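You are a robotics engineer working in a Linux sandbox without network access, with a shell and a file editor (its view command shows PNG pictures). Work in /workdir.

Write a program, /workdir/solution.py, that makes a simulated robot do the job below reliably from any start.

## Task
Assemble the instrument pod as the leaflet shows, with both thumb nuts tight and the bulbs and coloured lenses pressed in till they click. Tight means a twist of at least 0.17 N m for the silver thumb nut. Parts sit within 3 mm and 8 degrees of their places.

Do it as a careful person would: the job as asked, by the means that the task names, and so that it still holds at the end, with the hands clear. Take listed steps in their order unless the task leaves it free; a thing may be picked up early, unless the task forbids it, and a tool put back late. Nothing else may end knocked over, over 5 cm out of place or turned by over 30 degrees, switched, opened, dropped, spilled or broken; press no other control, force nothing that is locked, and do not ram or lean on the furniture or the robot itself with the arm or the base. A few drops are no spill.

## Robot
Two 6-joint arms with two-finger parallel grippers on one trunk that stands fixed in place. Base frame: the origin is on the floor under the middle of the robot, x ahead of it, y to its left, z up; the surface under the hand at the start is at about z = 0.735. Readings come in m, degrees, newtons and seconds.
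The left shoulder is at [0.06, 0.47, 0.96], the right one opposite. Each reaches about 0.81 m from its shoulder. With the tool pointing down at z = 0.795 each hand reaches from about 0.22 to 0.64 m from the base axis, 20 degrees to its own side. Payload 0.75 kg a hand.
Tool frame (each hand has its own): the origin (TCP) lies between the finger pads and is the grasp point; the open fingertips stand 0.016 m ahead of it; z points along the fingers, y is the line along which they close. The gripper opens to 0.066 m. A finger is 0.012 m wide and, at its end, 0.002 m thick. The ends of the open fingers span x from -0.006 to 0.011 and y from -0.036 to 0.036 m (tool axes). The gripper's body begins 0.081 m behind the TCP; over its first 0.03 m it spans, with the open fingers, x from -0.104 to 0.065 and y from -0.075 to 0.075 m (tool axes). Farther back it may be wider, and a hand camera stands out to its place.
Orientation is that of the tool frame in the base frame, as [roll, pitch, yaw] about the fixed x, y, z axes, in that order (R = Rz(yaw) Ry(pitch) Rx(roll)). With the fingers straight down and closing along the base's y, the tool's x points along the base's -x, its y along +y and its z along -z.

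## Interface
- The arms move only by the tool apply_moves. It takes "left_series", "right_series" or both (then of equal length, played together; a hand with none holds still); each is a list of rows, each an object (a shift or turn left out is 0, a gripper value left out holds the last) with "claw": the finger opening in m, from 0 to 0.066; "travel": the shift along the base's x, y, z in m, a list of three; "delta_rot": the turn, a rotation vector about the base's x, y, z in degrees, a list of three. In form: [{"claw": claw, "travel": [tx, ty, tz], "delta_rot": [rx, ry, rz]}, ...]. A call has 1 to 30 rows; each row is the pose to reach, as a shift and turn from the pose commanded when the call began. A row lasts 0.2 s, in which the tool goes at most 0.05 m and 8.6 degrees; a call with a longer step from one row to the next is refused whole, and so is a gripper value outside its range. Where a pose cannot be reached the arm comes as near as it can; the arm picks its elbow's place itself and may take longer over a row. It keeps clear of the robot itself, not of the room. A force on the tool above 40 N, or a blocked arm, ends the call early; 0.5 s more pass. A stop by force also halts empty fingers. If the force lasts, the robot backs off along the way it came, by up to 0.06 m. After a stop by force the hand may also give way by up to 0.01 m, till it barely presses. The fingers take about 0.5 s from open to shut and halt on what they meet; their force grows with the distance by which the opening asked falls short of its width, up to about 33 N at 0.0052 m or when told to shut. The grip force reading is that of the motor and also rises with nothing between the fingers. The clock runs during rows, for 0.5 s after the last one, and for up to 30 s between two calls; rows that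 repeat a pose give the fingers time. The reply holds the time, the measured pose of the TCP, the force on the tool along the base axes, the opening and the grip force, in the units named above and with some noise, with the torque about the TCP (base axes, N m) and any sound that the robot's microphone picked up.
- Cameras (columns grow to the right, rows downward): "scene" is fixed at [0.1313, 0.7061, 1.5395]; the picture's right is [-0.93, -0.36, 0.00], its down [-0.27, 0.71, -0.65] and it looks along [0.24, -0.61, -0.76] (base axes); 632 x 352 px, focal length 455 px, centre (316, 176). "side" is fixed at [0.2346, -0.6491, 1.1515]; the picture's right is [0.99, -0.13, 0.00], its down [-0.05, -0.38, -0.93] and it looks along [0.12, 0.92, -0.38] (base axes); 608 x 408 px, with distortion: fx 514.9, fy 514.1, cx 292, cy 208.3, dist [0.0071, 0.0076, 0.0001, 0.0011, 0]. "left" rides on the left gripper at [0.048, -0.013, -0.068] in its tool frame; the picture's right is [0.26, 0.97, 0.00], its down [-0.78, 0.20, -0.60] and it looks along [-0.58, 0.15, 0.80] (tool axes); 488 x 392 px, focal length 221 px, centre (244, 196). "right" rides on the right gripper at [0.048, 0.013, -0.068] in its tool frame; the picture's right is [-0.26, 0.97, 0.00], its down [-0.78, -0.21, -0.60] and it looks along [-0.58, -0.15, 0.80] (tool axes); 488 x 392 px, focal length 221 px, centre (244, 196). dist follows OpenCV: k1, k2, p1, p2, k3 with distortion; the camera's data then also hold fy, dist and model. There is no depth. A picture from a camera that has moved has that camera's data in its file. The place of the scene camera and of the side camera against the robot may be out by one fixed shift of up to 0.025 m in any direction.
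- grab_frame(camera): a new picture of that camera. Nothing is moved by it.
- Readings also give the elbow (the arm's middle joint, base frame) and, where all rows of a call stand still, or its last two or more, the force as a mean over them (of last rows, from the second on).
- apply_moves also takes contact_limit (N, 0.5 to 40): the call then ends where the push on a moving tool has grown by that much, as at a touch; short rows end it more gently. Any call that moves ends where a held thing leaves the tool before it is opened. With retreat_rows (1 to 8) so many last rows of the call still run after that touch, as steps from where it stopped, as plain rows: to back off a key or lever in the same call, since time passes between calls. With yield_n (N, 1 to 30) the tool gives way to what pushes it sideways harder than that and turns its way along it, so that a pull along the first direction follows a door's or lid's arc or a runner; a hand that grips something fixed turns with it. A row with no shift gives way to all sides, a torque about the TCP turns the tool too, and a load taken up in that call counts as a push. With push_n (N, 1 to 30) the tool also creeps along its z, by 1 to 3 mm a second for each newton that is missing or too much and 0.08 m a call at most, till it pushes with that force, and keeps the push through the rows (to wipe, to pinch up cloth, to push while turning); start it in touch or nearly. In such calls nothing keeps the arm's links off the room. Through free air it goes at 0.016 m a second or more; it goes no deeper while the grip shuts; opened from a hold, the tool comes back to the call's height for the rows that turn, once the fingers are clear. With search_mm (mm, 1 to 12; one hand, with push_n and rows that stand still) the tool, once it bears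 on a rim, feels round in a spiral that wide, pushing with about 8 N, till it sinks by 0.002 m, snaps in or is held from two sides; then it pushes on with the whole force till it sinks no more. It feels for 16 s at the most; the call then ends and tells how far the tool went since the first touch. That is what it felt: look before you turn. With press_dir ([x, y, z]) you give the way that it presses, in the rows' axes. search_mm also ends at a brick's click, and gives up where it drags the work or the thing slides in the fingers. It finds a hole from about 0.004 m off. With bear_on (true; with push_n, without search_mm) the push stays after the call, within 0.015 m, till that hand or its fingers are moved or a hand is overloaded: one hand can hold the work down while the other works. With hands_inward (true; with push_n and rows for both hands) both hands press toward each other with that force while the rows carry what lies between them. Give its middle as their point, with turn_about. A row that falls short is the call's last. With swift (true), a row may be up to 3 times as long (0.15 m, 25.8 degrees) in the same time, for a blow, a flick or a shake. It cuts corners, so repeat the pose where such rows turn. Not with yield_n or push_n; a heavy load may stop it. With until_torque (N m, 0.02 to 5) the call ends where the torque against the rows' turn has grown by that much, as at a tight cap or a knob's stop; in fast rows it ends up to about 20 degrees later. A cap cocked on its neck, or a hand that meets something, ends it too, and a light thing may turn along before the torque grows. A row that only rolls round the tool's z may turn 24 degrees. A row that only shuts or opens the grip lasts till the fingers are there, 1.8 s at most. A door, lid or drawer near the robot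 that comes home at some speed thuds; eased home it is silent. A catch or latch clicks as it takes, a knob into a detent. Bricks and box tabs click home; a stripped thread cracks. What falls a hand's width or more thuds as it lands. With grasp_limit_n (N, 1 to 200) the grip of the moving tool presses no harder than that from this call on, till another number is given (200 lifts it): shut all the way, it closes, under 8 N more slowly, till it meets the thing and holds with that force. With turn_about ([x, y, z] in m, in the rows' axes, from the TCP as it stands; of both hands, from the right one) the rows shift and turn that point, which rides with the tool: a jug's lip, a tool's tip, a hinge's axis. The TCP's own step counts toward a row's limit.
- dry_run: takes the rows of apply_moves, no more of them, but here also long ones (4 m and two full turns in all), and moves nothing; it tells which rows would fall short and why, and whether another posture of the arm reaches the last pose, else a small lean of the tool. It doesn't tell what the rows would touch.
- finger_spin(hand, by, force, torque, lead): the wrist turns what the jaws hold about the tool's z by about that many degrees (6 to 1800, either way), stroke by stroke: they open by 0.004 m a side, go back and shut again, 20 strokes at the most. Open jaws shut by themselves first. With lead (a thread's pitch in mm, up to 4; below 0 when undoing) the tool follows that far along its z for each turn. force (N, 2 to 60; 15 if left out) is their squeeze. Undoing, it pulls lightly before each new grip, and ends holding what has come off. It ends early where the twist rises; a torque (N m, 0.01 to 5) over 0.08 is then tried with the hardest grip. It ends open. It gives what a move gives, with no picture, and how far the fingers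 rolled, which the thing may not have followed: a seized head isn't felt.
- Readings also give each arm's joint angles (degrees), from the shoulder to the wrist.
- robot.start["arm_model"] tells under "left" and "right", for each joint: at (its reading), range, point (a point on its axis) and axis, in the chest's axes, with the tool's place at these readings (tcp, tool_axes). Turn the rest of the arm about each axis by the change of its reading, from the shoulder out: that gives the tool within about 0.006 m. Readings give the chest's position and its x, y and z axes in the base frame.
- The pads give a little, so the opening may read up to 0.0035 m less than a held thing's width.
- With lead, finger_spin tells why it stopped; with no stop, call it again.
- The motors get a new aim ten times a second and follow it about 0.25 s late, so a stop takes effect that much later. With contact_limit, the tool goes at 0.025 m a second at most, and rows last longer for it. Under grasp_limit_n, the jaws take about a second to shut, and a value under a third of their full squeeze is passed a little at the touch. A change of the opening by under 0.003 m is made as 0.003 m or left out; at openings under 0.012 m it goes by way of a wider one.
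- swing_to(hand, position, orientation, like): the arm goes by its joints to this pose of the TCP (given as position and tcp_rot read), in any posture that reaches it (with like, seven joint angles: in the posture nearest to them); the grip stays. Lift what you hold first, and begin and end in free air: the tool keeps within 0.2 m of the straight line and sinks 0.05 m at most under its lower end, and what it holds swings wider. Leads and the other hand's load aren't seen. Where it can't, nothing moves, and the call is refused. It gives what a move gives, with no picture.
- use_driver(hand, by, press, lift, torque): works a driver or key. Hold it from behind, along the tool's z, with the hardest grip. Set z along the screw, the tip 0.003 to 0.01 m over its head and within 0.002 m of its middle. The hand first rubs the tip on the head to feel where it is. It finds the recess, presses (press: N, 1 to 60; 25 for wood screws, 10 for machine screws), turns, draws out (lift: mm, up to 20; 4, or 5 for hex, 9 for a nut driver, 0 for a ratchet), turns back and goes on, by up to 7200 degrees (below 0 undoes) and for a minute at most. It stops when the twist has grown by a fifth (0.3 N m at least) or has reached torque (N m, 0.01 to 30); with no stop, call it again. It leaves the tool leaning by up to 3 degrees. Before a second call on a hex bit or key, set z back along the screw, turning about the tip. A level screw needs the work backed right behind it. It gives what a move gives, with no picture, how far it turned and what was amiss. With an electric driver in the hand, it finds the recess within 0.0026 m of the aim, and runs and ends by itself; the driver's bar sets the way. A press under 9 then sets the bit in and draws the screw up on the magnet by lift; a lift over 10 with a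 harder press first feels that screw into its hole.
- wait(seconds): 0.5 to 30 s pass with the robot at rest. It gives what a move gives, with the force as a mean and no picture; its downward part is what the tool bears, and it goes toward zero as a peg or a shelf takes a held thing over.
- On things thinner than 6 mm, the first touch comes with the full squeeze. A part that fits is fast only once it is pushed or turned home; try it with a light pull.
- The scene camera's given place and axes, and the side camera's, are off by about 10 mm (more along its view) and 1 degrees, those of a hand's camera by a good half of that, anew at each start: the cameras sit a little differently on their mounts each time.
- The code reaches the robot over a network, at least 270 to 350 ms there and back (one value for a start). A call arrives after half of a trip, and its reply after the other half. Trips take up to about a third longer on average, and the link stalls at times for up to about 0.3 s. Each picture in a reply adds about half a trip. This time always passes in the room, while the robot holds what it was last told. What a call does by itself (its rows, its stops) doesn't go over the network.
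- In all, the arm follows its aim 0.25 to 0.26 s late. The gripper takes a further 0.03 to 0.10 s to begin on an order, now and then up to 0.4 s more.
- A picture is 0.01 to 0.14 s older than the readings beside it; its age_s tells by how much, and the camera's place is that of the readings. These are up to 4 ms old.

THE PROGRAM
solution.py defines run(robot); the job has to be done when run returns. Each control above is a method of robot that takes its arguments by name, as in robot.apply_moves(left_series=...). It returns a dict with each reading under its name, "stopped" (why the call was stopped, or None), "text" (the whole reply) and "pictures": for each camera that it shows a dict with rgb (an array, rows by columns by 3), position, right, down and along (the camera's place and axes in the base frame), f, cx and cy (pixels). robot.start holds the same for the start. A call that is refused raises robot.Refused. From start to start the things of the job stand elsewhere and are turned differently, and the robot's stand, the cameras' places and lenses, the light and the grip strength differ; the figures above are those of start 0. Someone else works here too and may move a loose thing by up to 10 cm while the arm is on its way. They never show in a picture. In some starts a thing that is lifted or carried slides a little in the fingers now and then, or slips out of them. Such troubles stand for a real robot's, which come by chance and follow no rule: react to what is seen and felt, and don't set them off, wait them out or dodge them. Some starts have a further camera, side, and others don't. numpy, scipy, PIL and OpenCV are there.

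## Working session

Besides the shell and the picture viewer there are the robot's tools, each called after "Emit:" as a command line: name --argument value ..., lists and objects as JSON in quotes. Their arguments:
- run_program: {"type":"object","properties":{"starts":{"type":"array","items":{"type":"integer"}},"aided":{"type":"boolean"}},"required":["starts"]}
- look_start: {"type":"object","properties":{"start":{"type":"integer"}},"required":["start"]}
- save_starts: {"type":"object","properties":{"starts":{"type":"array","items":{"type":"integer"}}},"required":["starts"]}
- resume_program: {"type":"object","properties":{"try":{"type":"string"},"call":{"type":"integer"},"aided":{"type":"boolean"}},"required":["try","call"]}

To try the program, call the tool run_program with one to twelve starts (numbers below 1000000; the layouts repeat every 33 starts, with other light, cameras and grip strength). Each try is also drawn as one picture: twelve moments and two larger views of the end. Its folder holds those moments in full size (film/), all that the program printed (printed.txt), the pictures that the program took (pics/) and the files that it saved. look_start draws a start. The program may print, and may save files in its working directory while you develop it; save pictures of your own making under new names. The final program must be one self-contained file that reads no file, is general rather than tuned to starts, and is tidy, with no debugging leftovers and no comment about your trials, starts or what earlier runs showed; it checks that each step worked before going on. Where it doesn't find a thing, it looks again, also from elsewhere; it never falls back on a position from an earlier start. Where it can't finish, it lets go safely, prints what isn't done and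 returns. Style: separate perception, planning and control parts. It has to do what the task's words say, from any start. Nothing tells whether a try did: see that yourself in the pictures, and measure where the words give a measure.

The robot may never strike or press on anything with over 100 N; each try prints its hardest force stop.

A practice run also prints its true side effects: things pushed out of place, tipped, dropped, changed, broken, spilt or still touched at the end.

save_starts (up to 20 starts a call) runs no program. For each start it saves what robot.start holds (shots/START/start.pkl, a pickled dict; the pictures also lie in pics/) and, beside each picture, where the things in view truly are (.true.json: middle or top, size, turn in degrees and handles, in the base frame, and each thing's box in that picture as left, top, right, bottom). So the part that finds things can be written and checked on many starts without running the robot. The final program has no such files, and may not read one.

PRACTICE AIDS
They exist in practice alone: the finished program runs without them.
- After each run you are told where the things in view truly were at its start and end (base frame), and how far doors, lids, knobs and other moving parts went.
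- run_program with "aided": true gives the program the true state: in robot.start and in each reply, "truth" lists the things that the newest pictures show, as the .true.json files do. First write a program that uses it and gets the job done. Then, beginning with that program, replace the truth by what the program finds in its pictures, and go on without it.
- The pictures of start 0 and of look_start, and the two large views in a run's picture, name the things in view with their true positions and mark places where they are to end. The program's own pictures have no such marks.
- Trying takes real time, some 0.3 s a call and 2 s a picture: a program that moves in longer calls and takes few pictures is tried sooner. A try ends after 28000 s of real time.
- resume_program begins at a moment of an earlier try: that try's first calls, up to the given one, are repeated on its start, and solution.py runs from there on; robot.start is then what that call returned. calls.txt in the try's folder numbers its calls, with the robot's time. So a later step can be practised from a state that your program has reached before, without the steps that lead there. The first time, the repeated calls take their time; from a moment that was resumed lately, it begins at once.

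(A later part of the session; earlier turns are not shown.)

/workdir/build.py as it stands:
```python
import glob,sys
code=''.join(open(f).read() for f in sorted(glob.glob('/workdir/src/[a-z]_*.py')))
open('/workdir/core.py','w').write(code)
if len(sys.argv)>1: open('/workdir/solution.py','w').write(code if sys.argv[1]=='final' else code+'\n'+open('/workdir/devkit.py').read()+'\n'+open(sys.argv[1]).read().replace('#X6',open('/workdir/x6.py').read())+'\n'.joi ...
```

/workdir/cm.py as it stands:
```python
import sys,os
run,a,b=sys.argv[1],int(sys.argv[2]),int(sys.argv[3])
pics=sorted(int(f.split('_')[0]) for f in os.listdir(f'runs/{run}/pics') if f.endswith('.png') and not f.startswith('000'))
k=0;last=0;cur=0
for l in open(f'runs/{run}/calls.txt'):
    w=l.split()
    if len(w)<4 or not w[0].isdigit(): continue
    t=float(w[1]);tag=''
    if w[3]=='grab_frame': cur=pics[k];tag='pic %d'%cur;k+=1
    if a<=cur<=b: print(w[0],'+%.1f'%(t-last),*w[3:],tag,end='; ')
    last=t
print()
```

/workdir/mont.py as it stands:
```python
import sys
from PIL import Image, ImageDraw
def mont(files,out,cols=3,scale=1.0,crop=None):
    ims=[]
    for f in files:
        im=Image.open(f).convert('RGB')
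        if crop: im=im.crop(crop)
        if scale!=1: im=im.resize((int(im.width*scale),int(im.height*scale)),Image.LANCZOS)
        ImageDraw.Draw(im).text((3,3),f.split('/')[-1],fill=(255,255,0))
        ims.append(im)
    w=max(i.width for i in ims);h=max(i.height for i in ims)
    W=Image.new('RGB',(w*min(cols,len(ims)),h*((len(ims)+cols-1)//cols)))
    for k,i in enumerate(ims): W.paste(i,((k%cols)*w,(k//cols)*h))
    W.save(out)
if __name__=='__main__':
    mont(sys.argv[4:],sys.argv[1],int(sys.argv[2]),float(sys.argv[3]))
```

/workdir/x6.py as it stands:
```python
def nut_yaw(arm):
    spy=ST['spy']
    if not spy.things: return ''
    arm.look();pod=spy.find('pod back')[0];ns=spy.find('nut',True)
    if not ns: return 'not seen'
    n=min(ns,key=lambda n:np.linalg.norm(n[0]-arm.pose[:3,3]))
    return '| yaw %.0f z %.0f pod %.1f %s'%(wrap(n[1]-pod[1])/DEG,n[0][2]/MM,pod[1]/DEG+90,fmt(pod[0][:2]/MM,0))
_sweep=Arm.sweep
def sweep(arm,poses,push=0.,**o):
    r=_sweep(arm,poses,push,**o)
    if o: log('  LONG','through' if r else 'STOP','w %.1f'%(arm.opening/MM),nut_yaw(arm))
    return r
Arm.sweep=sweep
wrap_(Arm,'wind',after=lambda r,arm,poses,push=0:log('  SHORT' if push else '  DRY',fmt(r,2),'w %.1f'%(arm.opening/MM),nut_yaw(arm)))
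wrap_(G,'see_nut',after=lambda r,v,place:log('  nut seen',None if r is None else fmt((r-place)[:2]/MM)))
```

View /workdir/v/a.png

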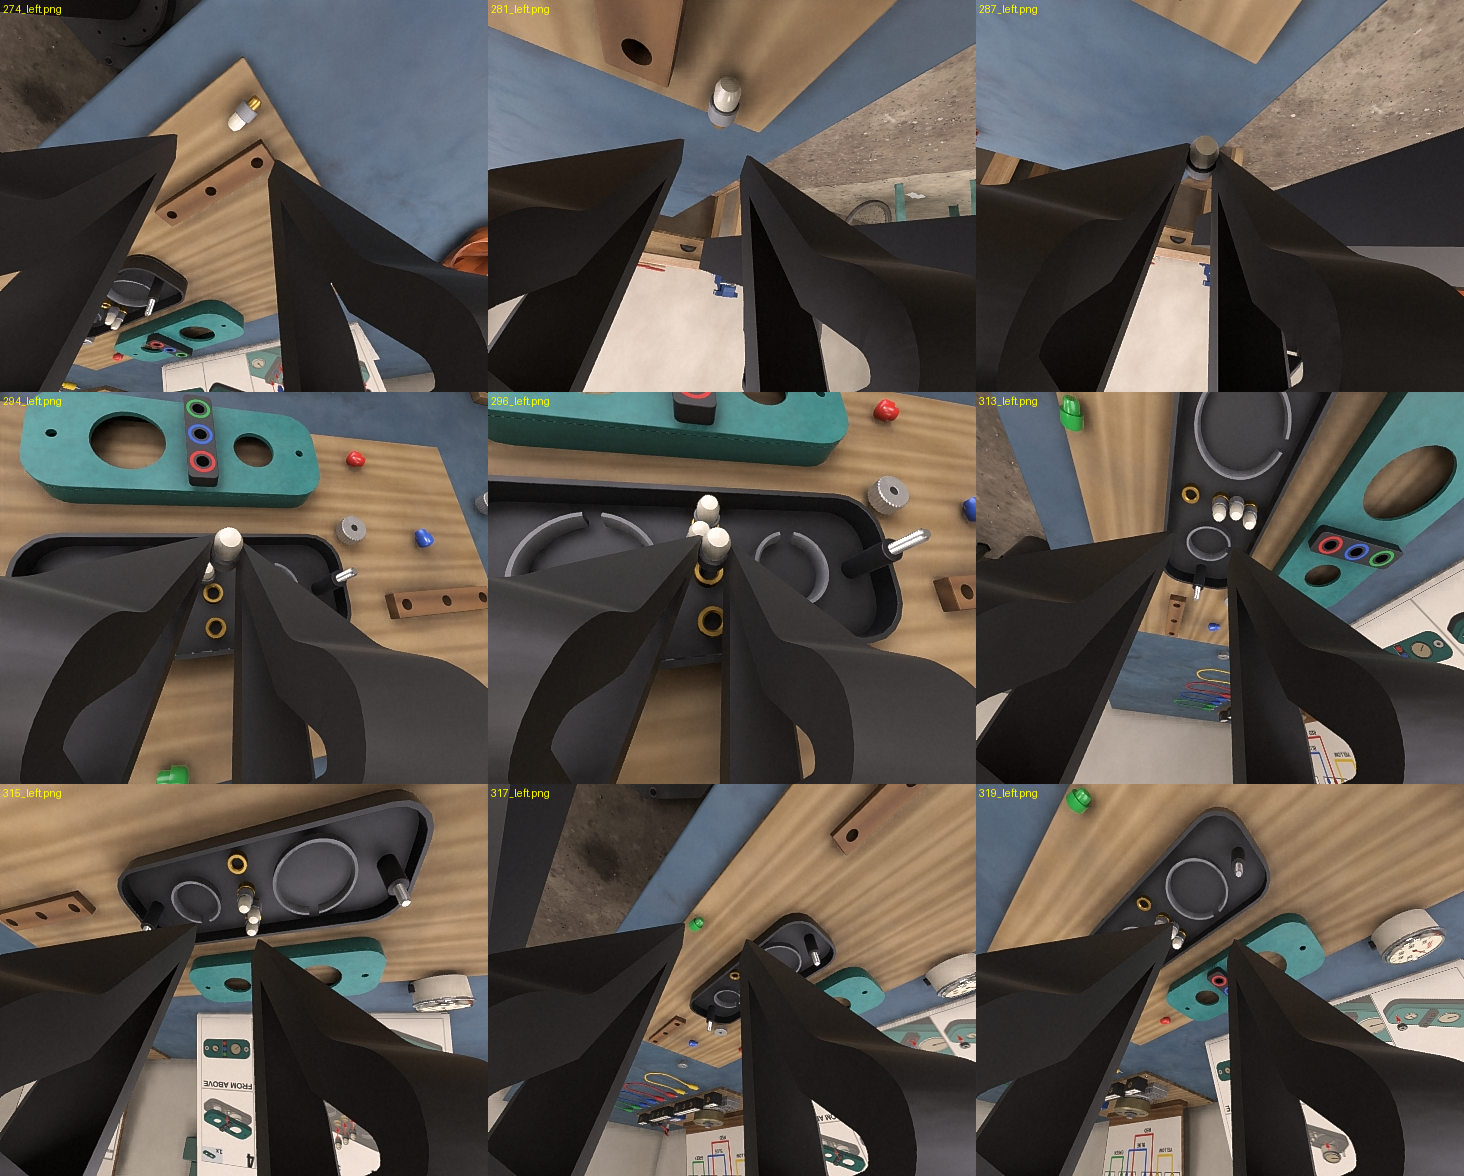

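```bash
cd /workdir && python3 cm.py 031_start180 140 235 | cut -c1-3000; P=runs/031_start180/pics; python3 mont.py v/a.png 3 1.0 $P/119_left.png $P/163_right.png $P/169_right.png $P/176_right.png $P/178_right.png $P/183_right.png $P/206_right.png $P/208_right.png $P/211_right.png
```

```text
117 +0.3 grab_frame pic 140; 118 +2.9 apply_moves ; 119 +2.5 apply_moves ; 120 +1.5 apply_moves ; 121 +2.9 apply_moves ; 122 +0.3 grab_frame pic 146; 123 +1.5 swing_to ; 124 +0.3 grab_frame pic 148; 125 +2.9 apply_moves ; 126 +2.2 apply_moves ; 127 +1.2 apply_moves ; 128 +2.6 apply_moves ; 129 +2.3 swing_to ; 130 +2.5 swing_to ; 131 +0.3 grab_frame pic 156; 132 +2.1 swing_to ; 133 +0.3 grab_frame pic 158; 134 +1.9 apply_moves ; 135 +1.5 swing_to ; 136 +2.2 apply_moves ; 137 +0.3 grab_frame pic 163; 138 +2.8 apply_moves ; 139 +2.0 apply_moves ; 140 +1.0 apply_moves ; 141 +2.6 apply_moves ; 142 +0.3 grab_frame pic 169; 143 +2.2 swing_to ; 144 +2.3 swing_to ; 145 +2.1 apply_moves ; 146 +6.3 apply_moves ; 147 +0.3 grab_frame pic 176; 148 +2.5 apply_moves ; 149 +0.3 grab_frame pic 178; 150 +2.3 apply_moves ; 151 +2.2 apply_moves ; 152 +1.4 apply_moves ; 153 +1.6 apply_moves ; 154 +0.3 grab_frame pic 183; 155 +2.7 apply_moves ; 156 +1.7 apply_moves ; 157 +2.3 apply_moves ; 158 +1.4 apply_moves ; 159 +1.8 apply_moves ; 160 +1.4 apply_moves ; 161 +1.4 apply_moves ; 162 +1.4 apply_moves ; 163 +1.4 apply_moves ; 164 +1.4 apply_moves ; 165 +1.5 apply_moves ; 166 +1.4 apply_moves ; 167 +1.4 apply_moves ; 168 +1.4 apply_moves ; 169 +2.4 apply_moves ; 170 +1.6 apply_moves ; 171 +1.3 apply_moves ; 172 +3.0 apply_moves ; 173 +2.9 swing_to ; 174 +0.3 grab_frame pic 206; 175 +2.2 swing_to ; 176 +0.3 grab_frame pic 208; 177 +2.2 swing_to ; 178 +1.8 swing_to ; 179 +0.3 grab_frame pic 211; 180 +2.3 swing_to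 ; 181 +0.3 grab_frame pic 213; 182 +2.3 swing_to ; 183 +0.3 grab_frame pic 215; 184 +2.5 swing_to ; 185 +0.3 grab_frame pic 217; 186 +2.1 swing_to ; 187 +0.3 grab_frame pic 220; 188 +2.2 swing_to ; 189 +1.9 swing_to ; 190 +0.3 grab_frame pic 223; 191 +7.1 swing_to ; 192 +2.1 swing_to ; 193 +0.3 grab_frame pic 226; 194 +1.7 swing_to ; 195 +0.4 grab_frame pic 228; 196 +1.4 swing_to ; 197 +0.3 grab_frame pic 231; 198 +1.8 swing_to ; 199 +0.3 grab_frame pic 233; 200 +2.1 swing_to ; 201 +0.3 grab_frame pic 235; 202 +1.9 swing_to ; 203 +2.0 swing_to ; 
```

View /workdir/v/a.png

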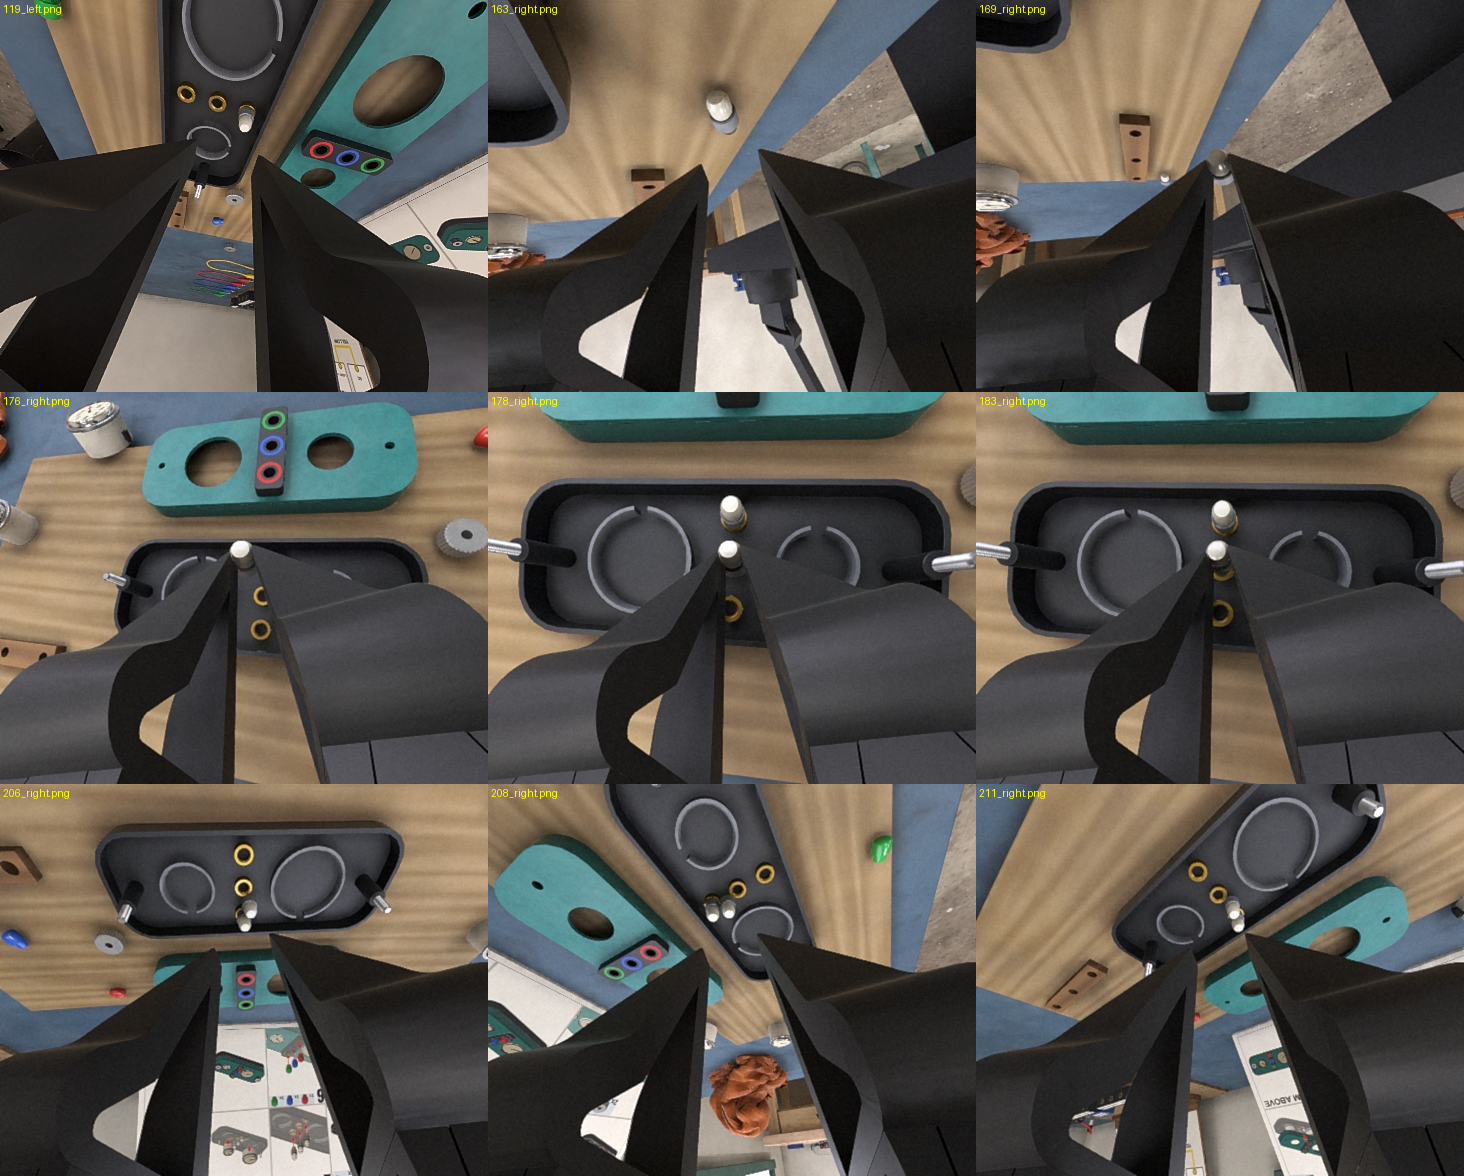

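```bash
cd /workdir && cat src/e_parts.py
```

```text
# ======================================================================================
# Perception: the loose parts. A part's frame has its origin at the end that goes in first and its
# z along its axis; a gauge's x points to its key.
# ======================================================================================

WOOD = np.array([170.0, 138, 98])


def excess(rgb, channel):
    """How far one colour channel stands above the two others."""
    return (rgb[..., channel] - np.delete(rgb, channel, -1).max(-1)) / (rgb[..., channel] + 20)


def neutral(rgb):
    return ramp(abs(warmth(rgb) - 0.045), 0.16, 0.09) * ramp(excess(rgb, 1), 0.15, 0.05)


TINTS = {
    "red": lambda rgb: ramp(excess(rgb, 0), 0.33, 0.48),
    "green": lambda rgb: ramp(excess(rgb, 1), 0.12, 0.28),
    "blue": lambda rgb: ramp(excess(rgb, 2), 0.22, 0.33),
    "brass": lambda rgb: ramp((rgb[..., 1] - rgb[..., 2]) / (rgb[..., 1] + 20), 0.32, 0.45),
    "teal": lambda rgb: (ramp((rgb[..., 1] - rgb[..., 0]) / (rgb[..., 1] + 20), 0.27, 0.4)
                         * ramp(excess(rgb, 2), 0.14, 0.07)),
    "grey": lambda rgb: neutral(rgb) * ramp(rgb @ LIGHT, 30, 70),
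    "pale": lambda rgb: neutral(rgb) * ramp(rgb.min(-1), 95, 135),
    "black": lambda rgb: ramp(rgb.max(-1), 105, 80) * ramp(abs(warmth(rgb)), 0.2, 0.12),
}


@dataclass
class Solid:
    """A convex piece of a part."""
    corners: np.ndarray
    tint: str = None
    planes: np.ndarray = None

    def __post_init__(self):
        if self.planes is None:
            self.planes = faces(self.corners)

    def moved(self, T):
        return Solid(carry(T, self.corners), self.tint, self.planes @ inv(T))

    def hides(self, points, eye):
        """Whether the solid lies between each point and the eye."""
        height = points @ self.planes[:, :3].T + self.planes[:, 3] + 0.05 * MM
        rate = (eye - points) @ self.planes[:, :3].T
        t = -height / np.where(abs(rate) < 1e-9, 1e-9, rate)
        return np.where(rate < 0, t, 0).max(1) < np.where(rate >= 0, t, 1).min(1)

    def skin(self, step):
        """Points spread over the surface."""
        points = []
        for a, b, c in self.corners[ConvexHull(self.corners).simplices]:
            n = int(max(np.linalg.norm(b - a), np.linalg.norm(c - a), np.linalg.norm(c - b)) / step * 1.5) + 1
            u, v = np.triu_indices(n + 1)
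            points.append(a + np.outer(u / n, b - a) + np.outer((v - u) / n, c - a))
        points = np.vstack(points)
        return points[np.unique(np.round(points / step), axis=0, return_index=True)[1]]


def slab(tint, *layers):
    """A solid from outlines (mm), each given with its height."""
    return Solid(np.vstack([np.c_[outline[0], np.full(len(outline[0]), z)] for z, outline in layers]) * MM, tint)


def lathe(tint, *profile):
    """A round solid from its profile of (height, radius) in mm."""
    return slab(tint, *((z, circle(0, 0, r * 1.003, 32)) for z, r in profile))


def finger_solids(opening):
    return [Solid(corners) for corners in finger_corners(opening)]


def unscreened(view, edges, screens):
    for screen in screens:
        edges = edges.only(~screen.hides(edges.points, view.eye))
    return edges


def outline_edges(view, solid, others, alike, reach):
    """A solid's outline as the camera sees it past the others, and not against those that look alike.

    Its contrast is taken from the picture.
    """
    ring = cv2.convexHull(view.project(solid.corners).astype(np.float32), returnPoints=False)[:, 0]
    corners = solid.corners[np.r_[ring, ring[0]]]
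    run = np.r_[0, np.linalg.norm(np.diff(view.project(corners), axis=0), axis=1).cumsum()]
    at = np.linspace(0, run[-1], int(np.clip(run[-1] / 2, 12, 70)), endpoint=False) + 1e-3
    k = np.clip(np.searchsorted(run, at) - 1, 0, len(ring) - 1)
    along = corners[k + 1] - corners[k]
    points = corners[k] + along * ((at - run[k]) / np.maximum(run[k + 1] - run[k], 1e-6))[:, None]
    normals = unit(np.cross(along, view.eye - points))
    depth = ((points - solid.corners.mean(0)) * normals).sum(1, keepdims=True)
    normals *= np.sign(depth)
    aside = (reach + 1) * view.local(points)[:, 2:] / view.focal
    within, beyond = points - normals * np.minimum(aside, abs(depth)), points + normals * aside
    inner, outer = view.colours(view.project(np.array([within, beyond])))
    hue = unit(inner + outer)
    mix = unit(inner - outer - 0.6 * hue * ((inner - outer) * hue).sum(1, keepdims=True))
    clear = np.ones(len(at), bool)
    for other in alike:
        clear &= ~other.hides(2 * (points + 0.5 * MM * normals) - view.eye, view.eye)
    return unscreened(view, Edges(points, unit(along), normals, mix, np.zeros(len(at))).only(clear), others)


@dataclass(eq=False)
class Kind:
    """What a part looks like: its solids, the tint by which it is spotted, and the marks on its top and bottom."""
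    name: str
    tint: str
    solids: list
    marks: Edges = None
    under_marks: Edges = None
    needle: tuple = None
    outlined: bool = True
    banded: bool = False

    def __post_init__(self):
        self.corners = np.vstack([s.corners for s in self.solids])
        self.skin = np.vstack([s.skin(3.5 * MM) for s in self.solids])
        self.hull = np.vstack([self.corners[::2], self.skin[::1 + len(self.skin) // 60]])
        self.height = self.corners[:, 2].max()
        self.radius = max(s.corners[:, 1].max() for s in self.solids)
        self.middle = self.height / 2 * Z
        self.keyed = self.needle is not None or not self.outlined
        self.lying = shift(self.radius * Z) @ turn(1, np.pi / 2) @ shift(-self.middle)

    @cached_property
    def probes(self):
        """A few points just under the surface of each solid."""
        step = max(self.radius, self.height / 2) / 3
        return [(s.tint, s.skin(step) - 0.6 * MM * unit(s.skin(step) - s.corners.mean(0))) for s in self.solids]

    def edges(self, view, pose, reach, screens=()):
        solids, parts = [s.moved(pose) for s in self.solids] if self.outlined else [], []
        for solid in solids:
            others = [s for s in solids if s is not solid]
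            parts.append(outline_edges(view, solid, [*others, *screens], [] if self.banded else others, reach))
        for marks, up in ((self.marks, pose[:3, 2]), (self.under_marks, -pose[:3, 2])):
            if marks:
                marks = marks.moved(pose)
                rays = unit(view.eye - marks.points)
                plain = (rays @ up > 0.3) & ((marks.facing <= 0) | ((rays * marks.normals).sum(1) > 0.3))
                parts.append(unscreened(view, marks.only(plain), screens))
        return joined(parts)

    def fit(self, views, pose, prior, reaches=(4, 3, 2, 2), screens=()):
        """Fits the part's edges to pictures. A round part keeps the spin it was given."""
        fit = fit_shape(views, lambda view, T, reach: self.edges(view, T, reach, screens), pose, prior, reaches,
                        self.middle)
        if not self.keyed:
            fit.pose = fit.pose @ turn(2, -yaw_of(inv(pose) @ fit.pose))
        return fit


def lens_kind(tint):
    return Kind(tint + " lens", tint, [lathe(tint, (0, 3.2), (1.5, 4.25), (7, 4.25)),
                                       lathe(tint, (7, 6.3), (14.5, 6.05), (16.7, 5.2), (17.8, 3.3))])


def gauge_kind(name, body, angle, length):
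    needle = joined([line_edges((3, 0.6 * side, DIAL), (length, 0.6 * side, DIAL), side * Y, RED, length)
                     for side in (1, -1)])
    solids = [lathe("grey", (0, body), (28.8, body)), lathe("grey", (28.8, body + 2), (31.1, body + 2)),
              lathe("pale", (31.1, body - 2.9), (34.8, body - 2.9)),
              Solid(box_corners((body - 1, body + 4.3), (-3, 3), (5.5, 13.5)), "black")]
    hub = flat_edges(circle(0, 0, 1.9, 10), DIAL + 0.5, -LIGHT)
    return Kind(name, "pale", solids, needle.moved(turn(2, angle)) + hub, needle=(angle, length))


DIAL = 33.8
BULB = Kind("bulb", "pale", [lathe("brass", (0, 2.3), (2, 3.7), (7.5, 3.75)), lathe("grey", (7.5, 6), (15.6, 6)),
                             lathe("pale", (16.4, 5), (23.5, 5), (26.7, 2.8))], banded=True)
LENSES = {tint: lens_kind(tint) for tint in COLLARS}
NUT = Kind("thumb nut", "pale", [lathe("grey", (0, 8.7), (2.2, 8.7)), lathe("grey", (2.2, 12), (11.9, 12))],
           flat_edges(circle(0, 0, 12, 30), 11.9, LIGHT, 1) + flat_edges(circle(0, 0, 3.1, 20), 11.9, -LIGHT),
           flat_edges(circle(0, 0, 3.1, 20), 0, -LIGHT))
GAUGES = (gauge_kind("speedometer", 26.9, 125 * DEG, 19), gauge_kind("fuel gauge", 17.8, 60 * DEG, 11))
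FASCIA = Kind("fascia", "teal", [slab("teal", *((z, rounded_box(*POD_OUTLINE, 8)) for z in (0, FASCIA_TOP))),
                                 slab("black", *((z, rounded_box(*BAR, 4, 20)) for z in (FASCIA_TOP, BAR_TOP)))],
              FASCIA_EDGES, outlined=False)


@dataclass(eq=False)
class Part:
    """A part, its pose, whether it rests level, and its pose in the pod's frame once it has been fitted."""
    kind: Kind
    pose: np.ndarray
    steady: bool = True
    seat: np.ndarray = None

    @property
    def middle(self):
        return carry(self.pose, self.kind.middle)

    @property
    def solids(self):
        return [s.moved(self.pose) for s in self.kind.solids]


# ======================================================================================
# Perception: finding the parts
# ======================================================================================

WORK_AREA = Grid((-0.21, 0.245), (-0.43, 0.43), 0.002)


def masked(view, solids):
    hidden = view.hidden | silhouette(view, [solid.corners for solid in solids], 1)
    return View(view.rgb, view.focal, view.centre, view.pose, hidden)


def spots(views, kind, count):
    """The likeliest places of a kind of part: where its tint stands out from what is around."""
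    large = kind.radius > 0.015
    image = mosaic(views, WORK_AREA, 0.028 if large else 0.003, lambda rgb: TINTS[kind.tint](rgb)[..., None])[..., 0]
    width = (0.55 * kind.radius if large else 0.005) / WORK_AREA.step
    score = cv2.GaussianBlur(image, (0, 0), width) - cv2.GaussianBlur(image, (0, 0), 2.5 * width)
    found = []
    while len(found) < count and score.max() > 0.05:
        row, column = np.unravel_index(score.argmax(), score.shape)
        cv2.circle(score, (int(column), int(row)), int(3.5 * width), 0, -1)
        found.append(np.r_[WORK_AREA.place(row, column), 0])
    return found


def best_views(views, point, count):
    """The views that show a place most sharply and in full."""
    ring = point + np.c_[circle(0, 0, 0.015, 8)[0], np.zeros(8)]
    rays = np.array([v.eye - point for v in views])
    merit = [v.sees(ring).mean() ** 3 for v in views] * np.maximum(unit(rays)[:, 2] - 0.4, 0) / (rays ** 2).sum(1)
    return [views[k] for k in np.argsort(-merit)[:count] if merit[k] > 0.1 * merit.max()]


def attitudes(kind):
    """The turns in which a part may lie, their tilts, and whether each is one in which it rests on a level top."""
    if kind.keyed:
        resting, leaning = (0, 90), (9, 17, 25)
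    elif kind is NUT:
        resting, leaning = (0, 90, 180), (25, 50, 68, 112, 130, 155)
    else:
        resting, leaning = (0, 90, 180), (65, 115)
    tilts, yaws = np.array([(tilt, yaw) for tilt in resting + leaning
                            for yaw in (range(0, 360, 15 if tilt == 90 else 30) if tilt % 180 else [0])]).T
    return turn(2, yaws * DEG) @ turn(1, tilts * DEG), tilts, np.isin(tilts, resting)


def tint_share(views, kind, poses):
    """For each pose, how much of the part falls on the right tints in the pictures."""
    totals, counts = np.zeros((2, len(kind.probes), len(poses)))
    for total, count, (tint, probes) in zip(totals, counts, kind.probes):
        points = placed(poses, probes)
        for view in views:
            seen = view.sees(points)
            total += (TINTS[tint](view.colours(view.project(points))) * seen).sum(1)
            count += 0.7 * seen.sum(1) + 0.3 * len(probes)
    return totals.sum(0) / counts.sum(0) * (1 if kind.keyed else ramp((totals / counts).min(0), -0.2, 0.3))


def isolation(views, kind, pose):
    """How little of the part's tint there is right around it in the pictures."""
    shares = []
    for view in views:
        inner, outer = (silhouette(view, [carry(pose, kind.corners)], grow) for grow in (2, 6))
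        around = view.rgb[outer & ~inner & ~view.hidden]
        shares.append(TINTS[kind.tint](around).mean() if len(around) else 0)
    return ramp(np.mean(shares), 0.75, 0.1)


def needle_turn(views, kind, pose):
    """How far a gauge is turned about its axis from the given pose, by its red needle."""
    angle, length = kind.needle
    turns = np.arange(-180, 180, 2) * DEG
    rays = turn(2, angle + turns)[:, None, :3, 0] * np.linspace(3, length, 12)[:, None] + DIAL * Z
    points = carry(pose, rays * MM)
    redness = sum((v.colours(v.project(points)) @ RED) * v.sees(points) for v in views)
    return turns[gaussian_filter1d(np.sort(redness)[:, :8].mean(1), 1, mode="wrap").argmax()]


def settled(kind, poses, floor):
    """The poses raised or lowered until the part just touches the floor."""
    points = placed(poses, kind.hull)
    return shift((floor(points) - points[..., 2]).max(1, keepdims=True) * Z) @ poses


def over_step(kind, poses, floor):
    """Whether the floor under a part has a step on which it could lean."""
    return np.ptp(floor(placed(poses, kind.hull)), axis=-1) > 2 * MM


def resting_prior(steady):
    return spread([4 * MM, 4 * MM, (0.1 if steady else 4) * MM], np.array([0.5, 0.5, 15]) * DEG if steady else 15 * DEG)


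@dataclass
class Sighting:
    pose: np.ndarray
    steady: bool
    score: float


def rarity(kind, pose, steady):
    """What a sighting's score loses because a part seldom leans, and a peg seldom stands on its stem."""
    if kind.keyed or kind is NUT:
        return 0.04 * (not steady)
    return 0.06 * (pose[2, 2] > 0.9) if steady else 0.12


def refine(views, kind, pose, steady):
    """Fits a resting part's edges from a pose that is nearly right, and scores the result from 0 to 1."""
    if kind is FASCIA:
        fit = kind.fit(views, pose, resting_prior(steady), (10, 7, 5, 3, 2, 2))
        return Sighting(fit.pose, steady, fit.share - 0.05 * (not steady))
    fit = kind.fit(views, pose, resting_prior(steady), (6, 4, 3, 2, 2))
    if kind.needle:
        fit = kind.fit(views, fit.pose @ turn(2, needle_turn(views, kind, fit.pose)), resting_prior(steady))
    score = np.sqrt(fit.share * tint_share(views, kind, fit.pose[None])[0]) * isolation(views, kind, fit.pose)
    return Sighting(fit.pose, steady, score - rarity(kind, fit.pose, steady))


def recognise(views, kind, spot, floor, tries=4):
    """The pose near a spot in which a part best explains the pictures. It leans only where the floor has a step."""
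    turns, tilts, steady = attitudes(kind)
    poses = shift(spot) @ turns @ shift(-kind.middle)
    for step in (max(4 * MM, kind.radius / 4), 1.5 * MM):
        moves = shift([(x, y, 0) for x in np.arange(-2, 3) * step for y in np.arange(-2, 3) * step])
        tried = settled(kind, (moves[None] @ poses[:, None]).reshape(-1, 4, 4), floor)
        shares = tint_share(views, kind, tried).reshape(len(poses), -1)
        poses = tried.reshape(len(poses), -1, 4, 4)[np.arange(len(poses)), shares.argmax(1)]
    possible = (shares.max(1) > 0.3) & (steady | over_step(kind, poses, floor))
    promise, found = shares.max(1) - 0.04 * ~steady + (kind is NUT) * (tilts % 180 == 0), []
    while len(found) < tries and possible.any():
        k = np.where(possible, promise, -np.inf).argmax()
        found.append(refine(views, kind, poses[k], steady[k]))
        alike = turns[:, :3, 2] @ turns[k, :3, 2] > np.cos((7 if kind.keyed else 35) * DEG)
        possible &= ~alike | (steady != steady[k])
        promise -= (0.1 if kind.keyed else 0.02) * (tilts == tilts[k])
    return max(found, key=lambda s: s.score, default=Sighting(poses[0], True, 0))


def find_fascia(views):
    def pattern(p):
        d = box_distance(p, *POD_OUTLINE)
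        holes = [np.hypot(p[..., 0], p[..., 1] - y * MM) < r * MM for y, r in FASCIA_HOLES]
        plate = (d < 0) & ~np.any([*holes, box_distance(p, *BAR) < 0], 0)
        return np.where(plate, 1.0, -1.0 * (d < 12))

    grid = Grid(WORK_AREA.x, WORK_AREA.y, 0.003)
    image = mosaic(views, grid, FASCIA_TOP * MM, lambda rgb: 2 * TINTS["teal"](rgb)[..., None] - 1)[..., 0]
    _, pose = best_placement(image, grid, pattern, 0.135, np.arange(0, 360, 4) * DEG)
    views = best_views(views, pose[:3, 3], 4) or views
    return max((refine(views, FASCIA, pose @ turn(2, yaw), steady) for yaw in (0, np.pi) for steady in (True, False)),
               key=lambda s: s.score)


def find_again(views, part, floor):
    """The best sighting of a part about where it was believed to be."""
    kind, rest = part.kind, settled(part.kind, part.pose[None], floor)
    found = [find_fascia(views) if kind is FASCIA else recognise(views, kind, part.middle, floor, 6)]
    if part.steady:
        found.append(refine(views, kind, rest[0], True))
    if over_step(kind, rest, floor)[0]:
        found.append(refine(views, kind, part.pose, False))
    return max(found, key=lambda s: s.score)


def rough_pod(views, covered, yaw=0):
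    """The pod's pose to within a few millimetres and near a yaw, by its dark back or by the fascia that covers it."""
    if covered:
        tint, height = "teal", COVER * MM
    else:
        tint, height = "black", 0.01
    grid = Grid((-0.16, 0.18), (-0.26, 0.26), 0.003)
    image = mosaic(views, grid, height, lambda rgb: 2 * TINTS[tint](rgb)[..., None] - 1)[..., 0]

    def pattern(p):
        d = box_distance(p, *POD_OUTLINE)
        return np.where(d < 0, 1.0, -1.5 * (d < 15))

    return best_placement(image, grid, pattern, 0.135, yaw + np.arange(-90, 90, 3) * DEG)[1]


def find_parts(views, kind, count, floor):
    """Up to count parts of a kind, the surest first."""
    if kind is FASCIA:
        found = [find_fascia(views)]
    else:
        close = [(spot, best_views(views, spot, 3)) for spot in spots(views, kind, count + 5)]
        found = [recognise(near, kind, spot, floor, 4 if kind is NUT else 2) for spot, near in close if near]
    parts = []
    for sighting in sorted(found, key=lambda s: -s.score):
        part = Part(kind, sighting.pose, sighting.steady)
        if sighting.score > 0.45 and all(np.linalg.norm(part.middle - p.middle) > 1.6 * kind.radius for p in parts):
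            parts.append(part)
    return parts[:count]


class Scene:
    """What is known of the pod and the parts."""
    POD_BOX = slab("black", *((z, rounded_box(*POD_OUTLINE, 8)) for z in (0, POD_RIM)))

    def __init__(self):
        self.pod = self.pod_as_seen = np.eye(4)
        self.parts = []

    def fitted(self, *kinds):
        return [p for p in self.parts if p.seat is not None and (not kinds or p.kind in kinds)]

    def loose(self, *kinds):
        return [p for p in self.parts if p.seat is None and (not kinds or p.kind in kinds)]

    def floor_for(self, part=None):
        """A function that gives the height at which a part would come to rest over some points."""
        tops = [(shift(np.array([x, y, 0]) * MM), (0, 0, *RACK_HALF), 10) for x, y, _ in RACKS]
        tops.append((self.pod, POD_OUTLINE, POD_FLOOR))
        for other in (p for p in self.parts if p is not part):
            if other.kind is FASCIA:
                tops += [(other.pose, POD_OUTLINE, FASCIA_TOP), (other.pose, BAR, BAR_TOP)]
            elif other.kind in GAUGES and other.seat is not None:
                tops.append((other.pose, (0, 0, *[other.kind.radius / MM] * 3), other.kind.height / MM))

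        def floor(points):
            height = floor_height(points)
            for pose, outline, top in tops:
                over = box_distance(carry(inv(pose), points), *outline) < -1
                height = np.where(over, np.maximum(height, pose[2, 3] + top * MM), height)
            return height

        return floor

    def pod_edges(self, view, pose, _=None):
        """The edges of the pod, or of the fascia on it, that the fitted parts don't hide from a camera."""
        covers = self.fitted(FASCIA)
        edges = FASCIA_EDGES.moved(covers[0].seat) if covers else POD_EDGES
        screens = [s.moved(pose @ p.seat) for p in self.fitted(*((NUT, *LENSES.values()) if covers else ()))
                   for s in p.kind.solids]
        return unscreened(view, from_above(view, edges.moved(pose)), screens)

    def dials_in_place(self, view):
        """Checks the pod's place by the gauges' dials, all that shows of it through the holes of a held fascia."""
        if not self.fitted(*GAUGES):
            return True
        dials = joined([(p.kind.marks + flat_edges(circle(0, 0, p.kind.radius / MM - 5.2, 40), DIAL + 0.7, LIGHT))
                        .moved(p.seat) for p in self.fitted(*GAUGES)])
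        fit = fit_shape([view], rigid(dials), self.pod, spread([5 * MM, 5 * MM, 0.3 * MM], 0.2 * DEG), (9, 6, 4, 3, 2))
        return fit.expected < 20 or (fit.share > 0.45 and np.linalg.norm(gap(self.pod, fit.pose)[:2]) < 6 * MM)

    def guess_pod(self, views):
        return rough_pod(views, self.fitted(FASCIA), yaw_of(self.pod))

    def fit_pod(self, views, guess):
        prior = spread([5 * MM, 5 * MM, MM], [0.3 * DEG, 0.3 * DEG, 3 * DEG])
        return fit_shape(views, self.pod_edges, guess, prior, (12, 8, 6, 4, 3, 2, 2))

    def adopt(self, fit):
        """Takes the pod's pose from a fit, if that is good. As seen, it carries the errors of the arm that saw it."""
        if fit.share < 0.55 or fit.good < 30:
            return False
        self.pod, self.pod_as_seen = level([*fit.pose[:2, 3], 0], yaw_of(fit.pose)), fit.pose
        for part in self.fitted():
            part.pose = self.pod @ part.seat
        return True

    def see_pod(self, views, guess=None):
        """Updates the pod's pose if the pictures show it."""
        return self.adopt(self.fit_pod(views, self.pod if guess is None else guess))

    def glimpse_pod(self, view, enough=0.55):
        """Updates the pod's pose from a picture that may show little of it. False if the pod is not where it was."""
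        if view.sees(self.pod_edges(view, self.pod).points).sum() < 60:
            return True
        fit = self.fit_pod([view], self.pod)
        return self.adopt(fit) or fit.share >= enough

    def take_stock(self, views, wanted, inside_pod=False):
        """Finds loose parts until there are as many of each kind as wanted, if the pictures show them."""
        known = [s for p in self.parts if not (inside_pod and p.kind is FASCIA) for s in p.solids]
        views = [masked(v, known + ([] if inside_pod else [self.POD_BOX.moved(self.pod)])) for v in views]
        for kind, count in wanted.items():
            missing = count - sum(p.kind is kind for p in self.parts)
            found = find_parts(views, kind, missing, self.floor_for()) if missing else []
            self.parts += found
            views = [masked(v, [s for p in found for s in p.solids]) for v in views] if found else views


def see_close(views, close, part, tool):
    """A part's pose by earlier pictures and a last one, taken with the tool just over it; None if it is not there.

    In the direction in which the fingers shut, the last picture counts alone if it is clear.
    """
    kind, prior = part.kind, resting_prior(part.steady)
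    last = kind.fit([close], part.pose, prior, (6, 4, 3, 2, 2))
    if last.share < 0.4:
        return None
    pose = kind.fit([*views, close], part.pose, prior).pose
    aside = unit(np.cross(tool[:3, 0], part.middle - close.eye))
    error = (carry(last.pose, kind.middle) - carry(pose, kind.middle)) @ aside
    return shift(error * aside) @ pose if last.share > 0.65 else pose


def see_held(view, mount, held, grasped, opening):
    """Fits a held part's pose in the tool frame. It may have slid between the fingers, or more rarely turned.

    One picture tells little of a small part's distance, which therefore stays near that at which it was grasped.
    """
    view, fingers = View(view.rgb, view.focal, view.centre, mount), finger_solids(opening)
    kind, spin = held.kind, np.r_[0, 0, 0, held.pose[:3, 2]] * 2 * DEG

    def fit(slide, metres, degrees, reaches):
        scatter = np.diag(np.r_[np.multiply(metres, MM), np.multiply(degrees, DEG)] ** 2) + np.outer(spin, spin)
        return kind.fit([view], shift(slide * MM) @ held.pose, np.linalg.inv(scatter), reaches, fingers)

    best = fit(0 * Z, (1.5, 0.5, 1), (0.3, 0.3, 0.3), (4, 3, 2, 2))
    if best.share < 0.8:
        far = (9, 7, 5, 4, 3, 2, 2)
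        others = [(fit(slide, (4, 1, 4), (0.3, 0.3, 0.3), far), 0.08) for slide in (0 * Z, 4 * Z, 3 * X, -3 * X)]
        others.append((fit(0 * Z, (4, 1, 4), (3, 8, 3), far), 0.2))
        best = max((best, 0), *others, key=lambda option: option[0].share - option[1]
                   - 15 * np.linalg.norm(carry(option[0].pose, kind.middle) - held.middle))[0]
    middle = carry(best.pose, kind.middle)
    ray = unit(middle - view.eye)
    doubt = 1 / (1 + (kind.radius / 0.012) ** 2)
    best.pose = shift(doubt * ((carry(grasped, kind.middle) - middle) @ ray) * ray) @ best.pose
    return best


def see_nut(view, place):
    """Where a thumb nut is that stood upright at a place a moment ago, or None if the picture doesn't show it."""
    prior = spread([4 * MM, 4 * MM, 0.6 * MM], 0.3 * DEG)
    fit = max((NUT.fit([view], shift(place + np.r_[offset, 0] * MM), prior, (14, 9, 6, 4, 3, 2, 2))
               for offset in [(0, 0), *circle(0, 0, 6, 6)[0]]), key=lambda fit: fit.share)
    return np.r_[fit.pose[:2, 3], place[2]] if fit.share > 0.48 else None


def hidden_by_hand(view, opening, held):
    """Mask of what the fingers and the held part hide from a camera that is posed in the tool frame."""
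    mask = silhouette(view, [solid.corners for solid in held.solids] if held else [], 4)
    if held and held.kind is FASCIA:
        holes = [np.c_[circle(0, y, r - 2.5, 24)[0], np.full(24, FASCIA_TOP)] * MM for y, r in FASCIA_HOLES]
        mask &= ~silhouette(view, [carry(held.pose, hole) for hole in holes])
    return mask | silhouette(view, finger_corners(opening), 4)


def stands_at(view, kind, pose):
    """Whether a bulb or a lens shows its tint where the pose puts its head. Highlights may cover half of it."""
    ring = circle(0, 0, 3.5, 12)[0] * MM
    points = carry(pose, np.vstack([np.c_[ring, np.full(12, kind.height - drop * MM)] for drop in (2.5, 7)]))[None]
    return (TINTS[kind.tint](view.colours(view.project(points))) * view.sees(points)).mean() > 0.45
```

Emit:
save_starts --starts '[180,186]'

```text
shots/180: start.pkl, pics/000_scene.true.json, pics/000_right.true.json, pics/000_left.true.json, pics/000_side.true.json
shots/186: start.pkl, pics/000_scene.true.json, pics/000_right.true.json, pics/000_left.true.json, pics/000_side.true.json
```

```bash
cd /workdir && python3 build.py final >/dev/null; python3 - <<'E'
from mont import mont
P='runs/031_start180/pics/'
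mont([P+f'{n}_right.png' for n in (169,176,178,183)],'v/a.png',4,3.5,(190,90,300,250))
E
cat m5.py | head -40; cat dv.py | head -60
```

```text
from dv import *
import time,truth,sys
t0=time.time()
def scene_of(s,flip=0):
    th=truth.things(s)
    b=[t for t in th if 'board' in t['name']][0];W=inv(level([*b['centre'][:2],.745],(b['yaw']+90)*DEG)@shift([-.02,0,0]))
    cals=[]
    for h in SIDE:
        c=Calibration(h,np.eye(4),W);cals.append(c)
    sc=Scene()
    for t in th:
        n=t['name'];K=BULB if 'bulb' in n else NUT if 'nut' in n else FASCIA if 'fascia' in n else GAUGES[0] if 'speed' in n else GAUGES[1] if 'fuel' in n else LENSES[n.split()[0]] if 'lens' in n else None
        if not K: continue
        yaw=t['yaw']*DEG+yaw_of(W)+(90*DEG if K.keyed else 180*DEG if 'lens' in n else 0)+flip*np.pi*(not K.keyed and 80<t['tilt']<100)
        sc.parts.append(Part(K,level(carry(W,t['centre']),yaw)@turn(1,t['tilt']*DEG*(not K.keyed))@shift(-K.middle)))
    for p in sc.parts:
        if not p.kind.keyed: p.pose=settled(p.kind,p.pose[None],sc.floor_for(p))[0]
    return sc,cals
def seats(): return [(s.kind,s.pose) for s in SEATS]
def tl(T): return np.arccos(np.clip(-T[2,2],-1,1))/DEG*np.sign(-T[2,0]+1e-6)
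if __name__=='__main__':
  for s in map(int,sys.argv[1:]):
    sc,cals=scene_of(s%100,s//100);out=[];t0=time.time()
    for K,seat in seats():
        p=[p for p in sc.parts if p.kind is K and p.seat is None][0];o=K.name[:4]+':';worst=0
        for leg in range(4):
            try: tr=plan_transfer(cals,p,seat,obstacles_for(sc,p),([],[]),(0,0))
            except Failed: o+='FAIL%s'%(p.middle/MM).round();worst=99;break
            A=tr.start@tr.grip.approach;r=np.arcsin(abs(A[2,1]))/DEG
            o+='LR'[tr.hand]+'%.0f%s/%.0f%s(%.1f)'%(tl(A),'r%.0f'%r if r>7 else '',tl(tr.goal@tr.grip.tool),'*%.1f'%tr.grip.taking if tr.grip.taking else '',tr.cost);p.pose=tr.goal if tr.final or tr.goal[2,2]>-.1 else level(tr.goal[:3,3]*(1,1,0),np.arctan2(tr.goal[1,2],tr.goal[0,2]))@K.lying;worst=max(worst,tr.cost+5*(tr.grip.taking>0 or r>7))
            if tr.final: break
        p.seat=seat;p.pose=seat
        if worst>4.5: out.append(o)
    print(s,'%.0fs'%(time.time()-t0),*out,flush=True)
from core import *
import pickle,glob
from PIL import Image
np.set_printoptions(precision=2,suppress=True,linewidth=190)
U6=np.repeat([MM,DEG],3)
class Lazy(dict):
    def __missing__(e,k):
        if k!='v': raise KeyError(k)
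        rgb=cv2.imdecode(e['rgb'],1).astype(np.float32)/.8 if e['rgb'].ndim<3 else e['rgb'].astype(np.float32)
        h=e['hidden'];h=np.unpackbits(h).reshape(rgb.shape[:2])>0 if h is not None and h.ndim==1 else h
        e['v']=View(rgb,221.3,np.array([243.5,195.5]),e['pose'],h);return e['v']
def load(run):
    D=pickle.load(open(f'/workdir/runs/{run}/V.pkl','rb'));D['V']=[Lazy(e,run=run) for e in D['V']];return D
def crop(v,p,r,size=240,marks=(),text=''):
    "crop of radius r (m) round the point p"
    u=v.project(p);k=size/2/(r*v.focal/np.linalg.norm(v.eye-p));M=np.array([[k,0,size/2-k*u[0]],[0,k,size/2-k*u[1]]])
    o=cv2.warpAffine(np.clip(v.rgb,0,255).astype(np.uint8),M,(size,size),flags=cv2.INTER_CUBIC)
    for pts,col in marks:
        for w in v.project(pts).reshape(-1,2): cv2.circle(o,tuple(np.round(np.clip(M@np.r_[w,1],-999,9999)).astype(int)),1 if k>3.5 else 0,col,-1)
    if text: cv2.putText(o,text,(3,14),0,.45,(255,255,0))
    return o
def sheet(tiles,cols,out='/workdir/v/a.png'):
    tiles=list(tiles);tiles+=[tiles[0]*0]*(-len(tiles)%cols)
    Image.fromarray(np.vstack([np.hstack(tiles[i:i+cols]) for i in range(0,len(tiles),cols)])).save(out)
def overlay(v,P,sc=1,col=(255,0,255)):
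    o=cv2.resize(np.clip(v.rgb,0,255).astype(np.uint8),None,fx=sc,fy=sc,interpolation=cv2.INTER_CUBIC if sc>1 else cv2.INTER_AREA)
    for u in v.project(P[View.sees(View(v.rgb,v.focal,v.centre,v.pose),P)]): 
        u=np.round((u+.5)*sc-.5).astype(int);o[u[1],u[0]]=col;o[u[1],min(u[0]+1,o.shape[1]-1)]=col
    return o
```

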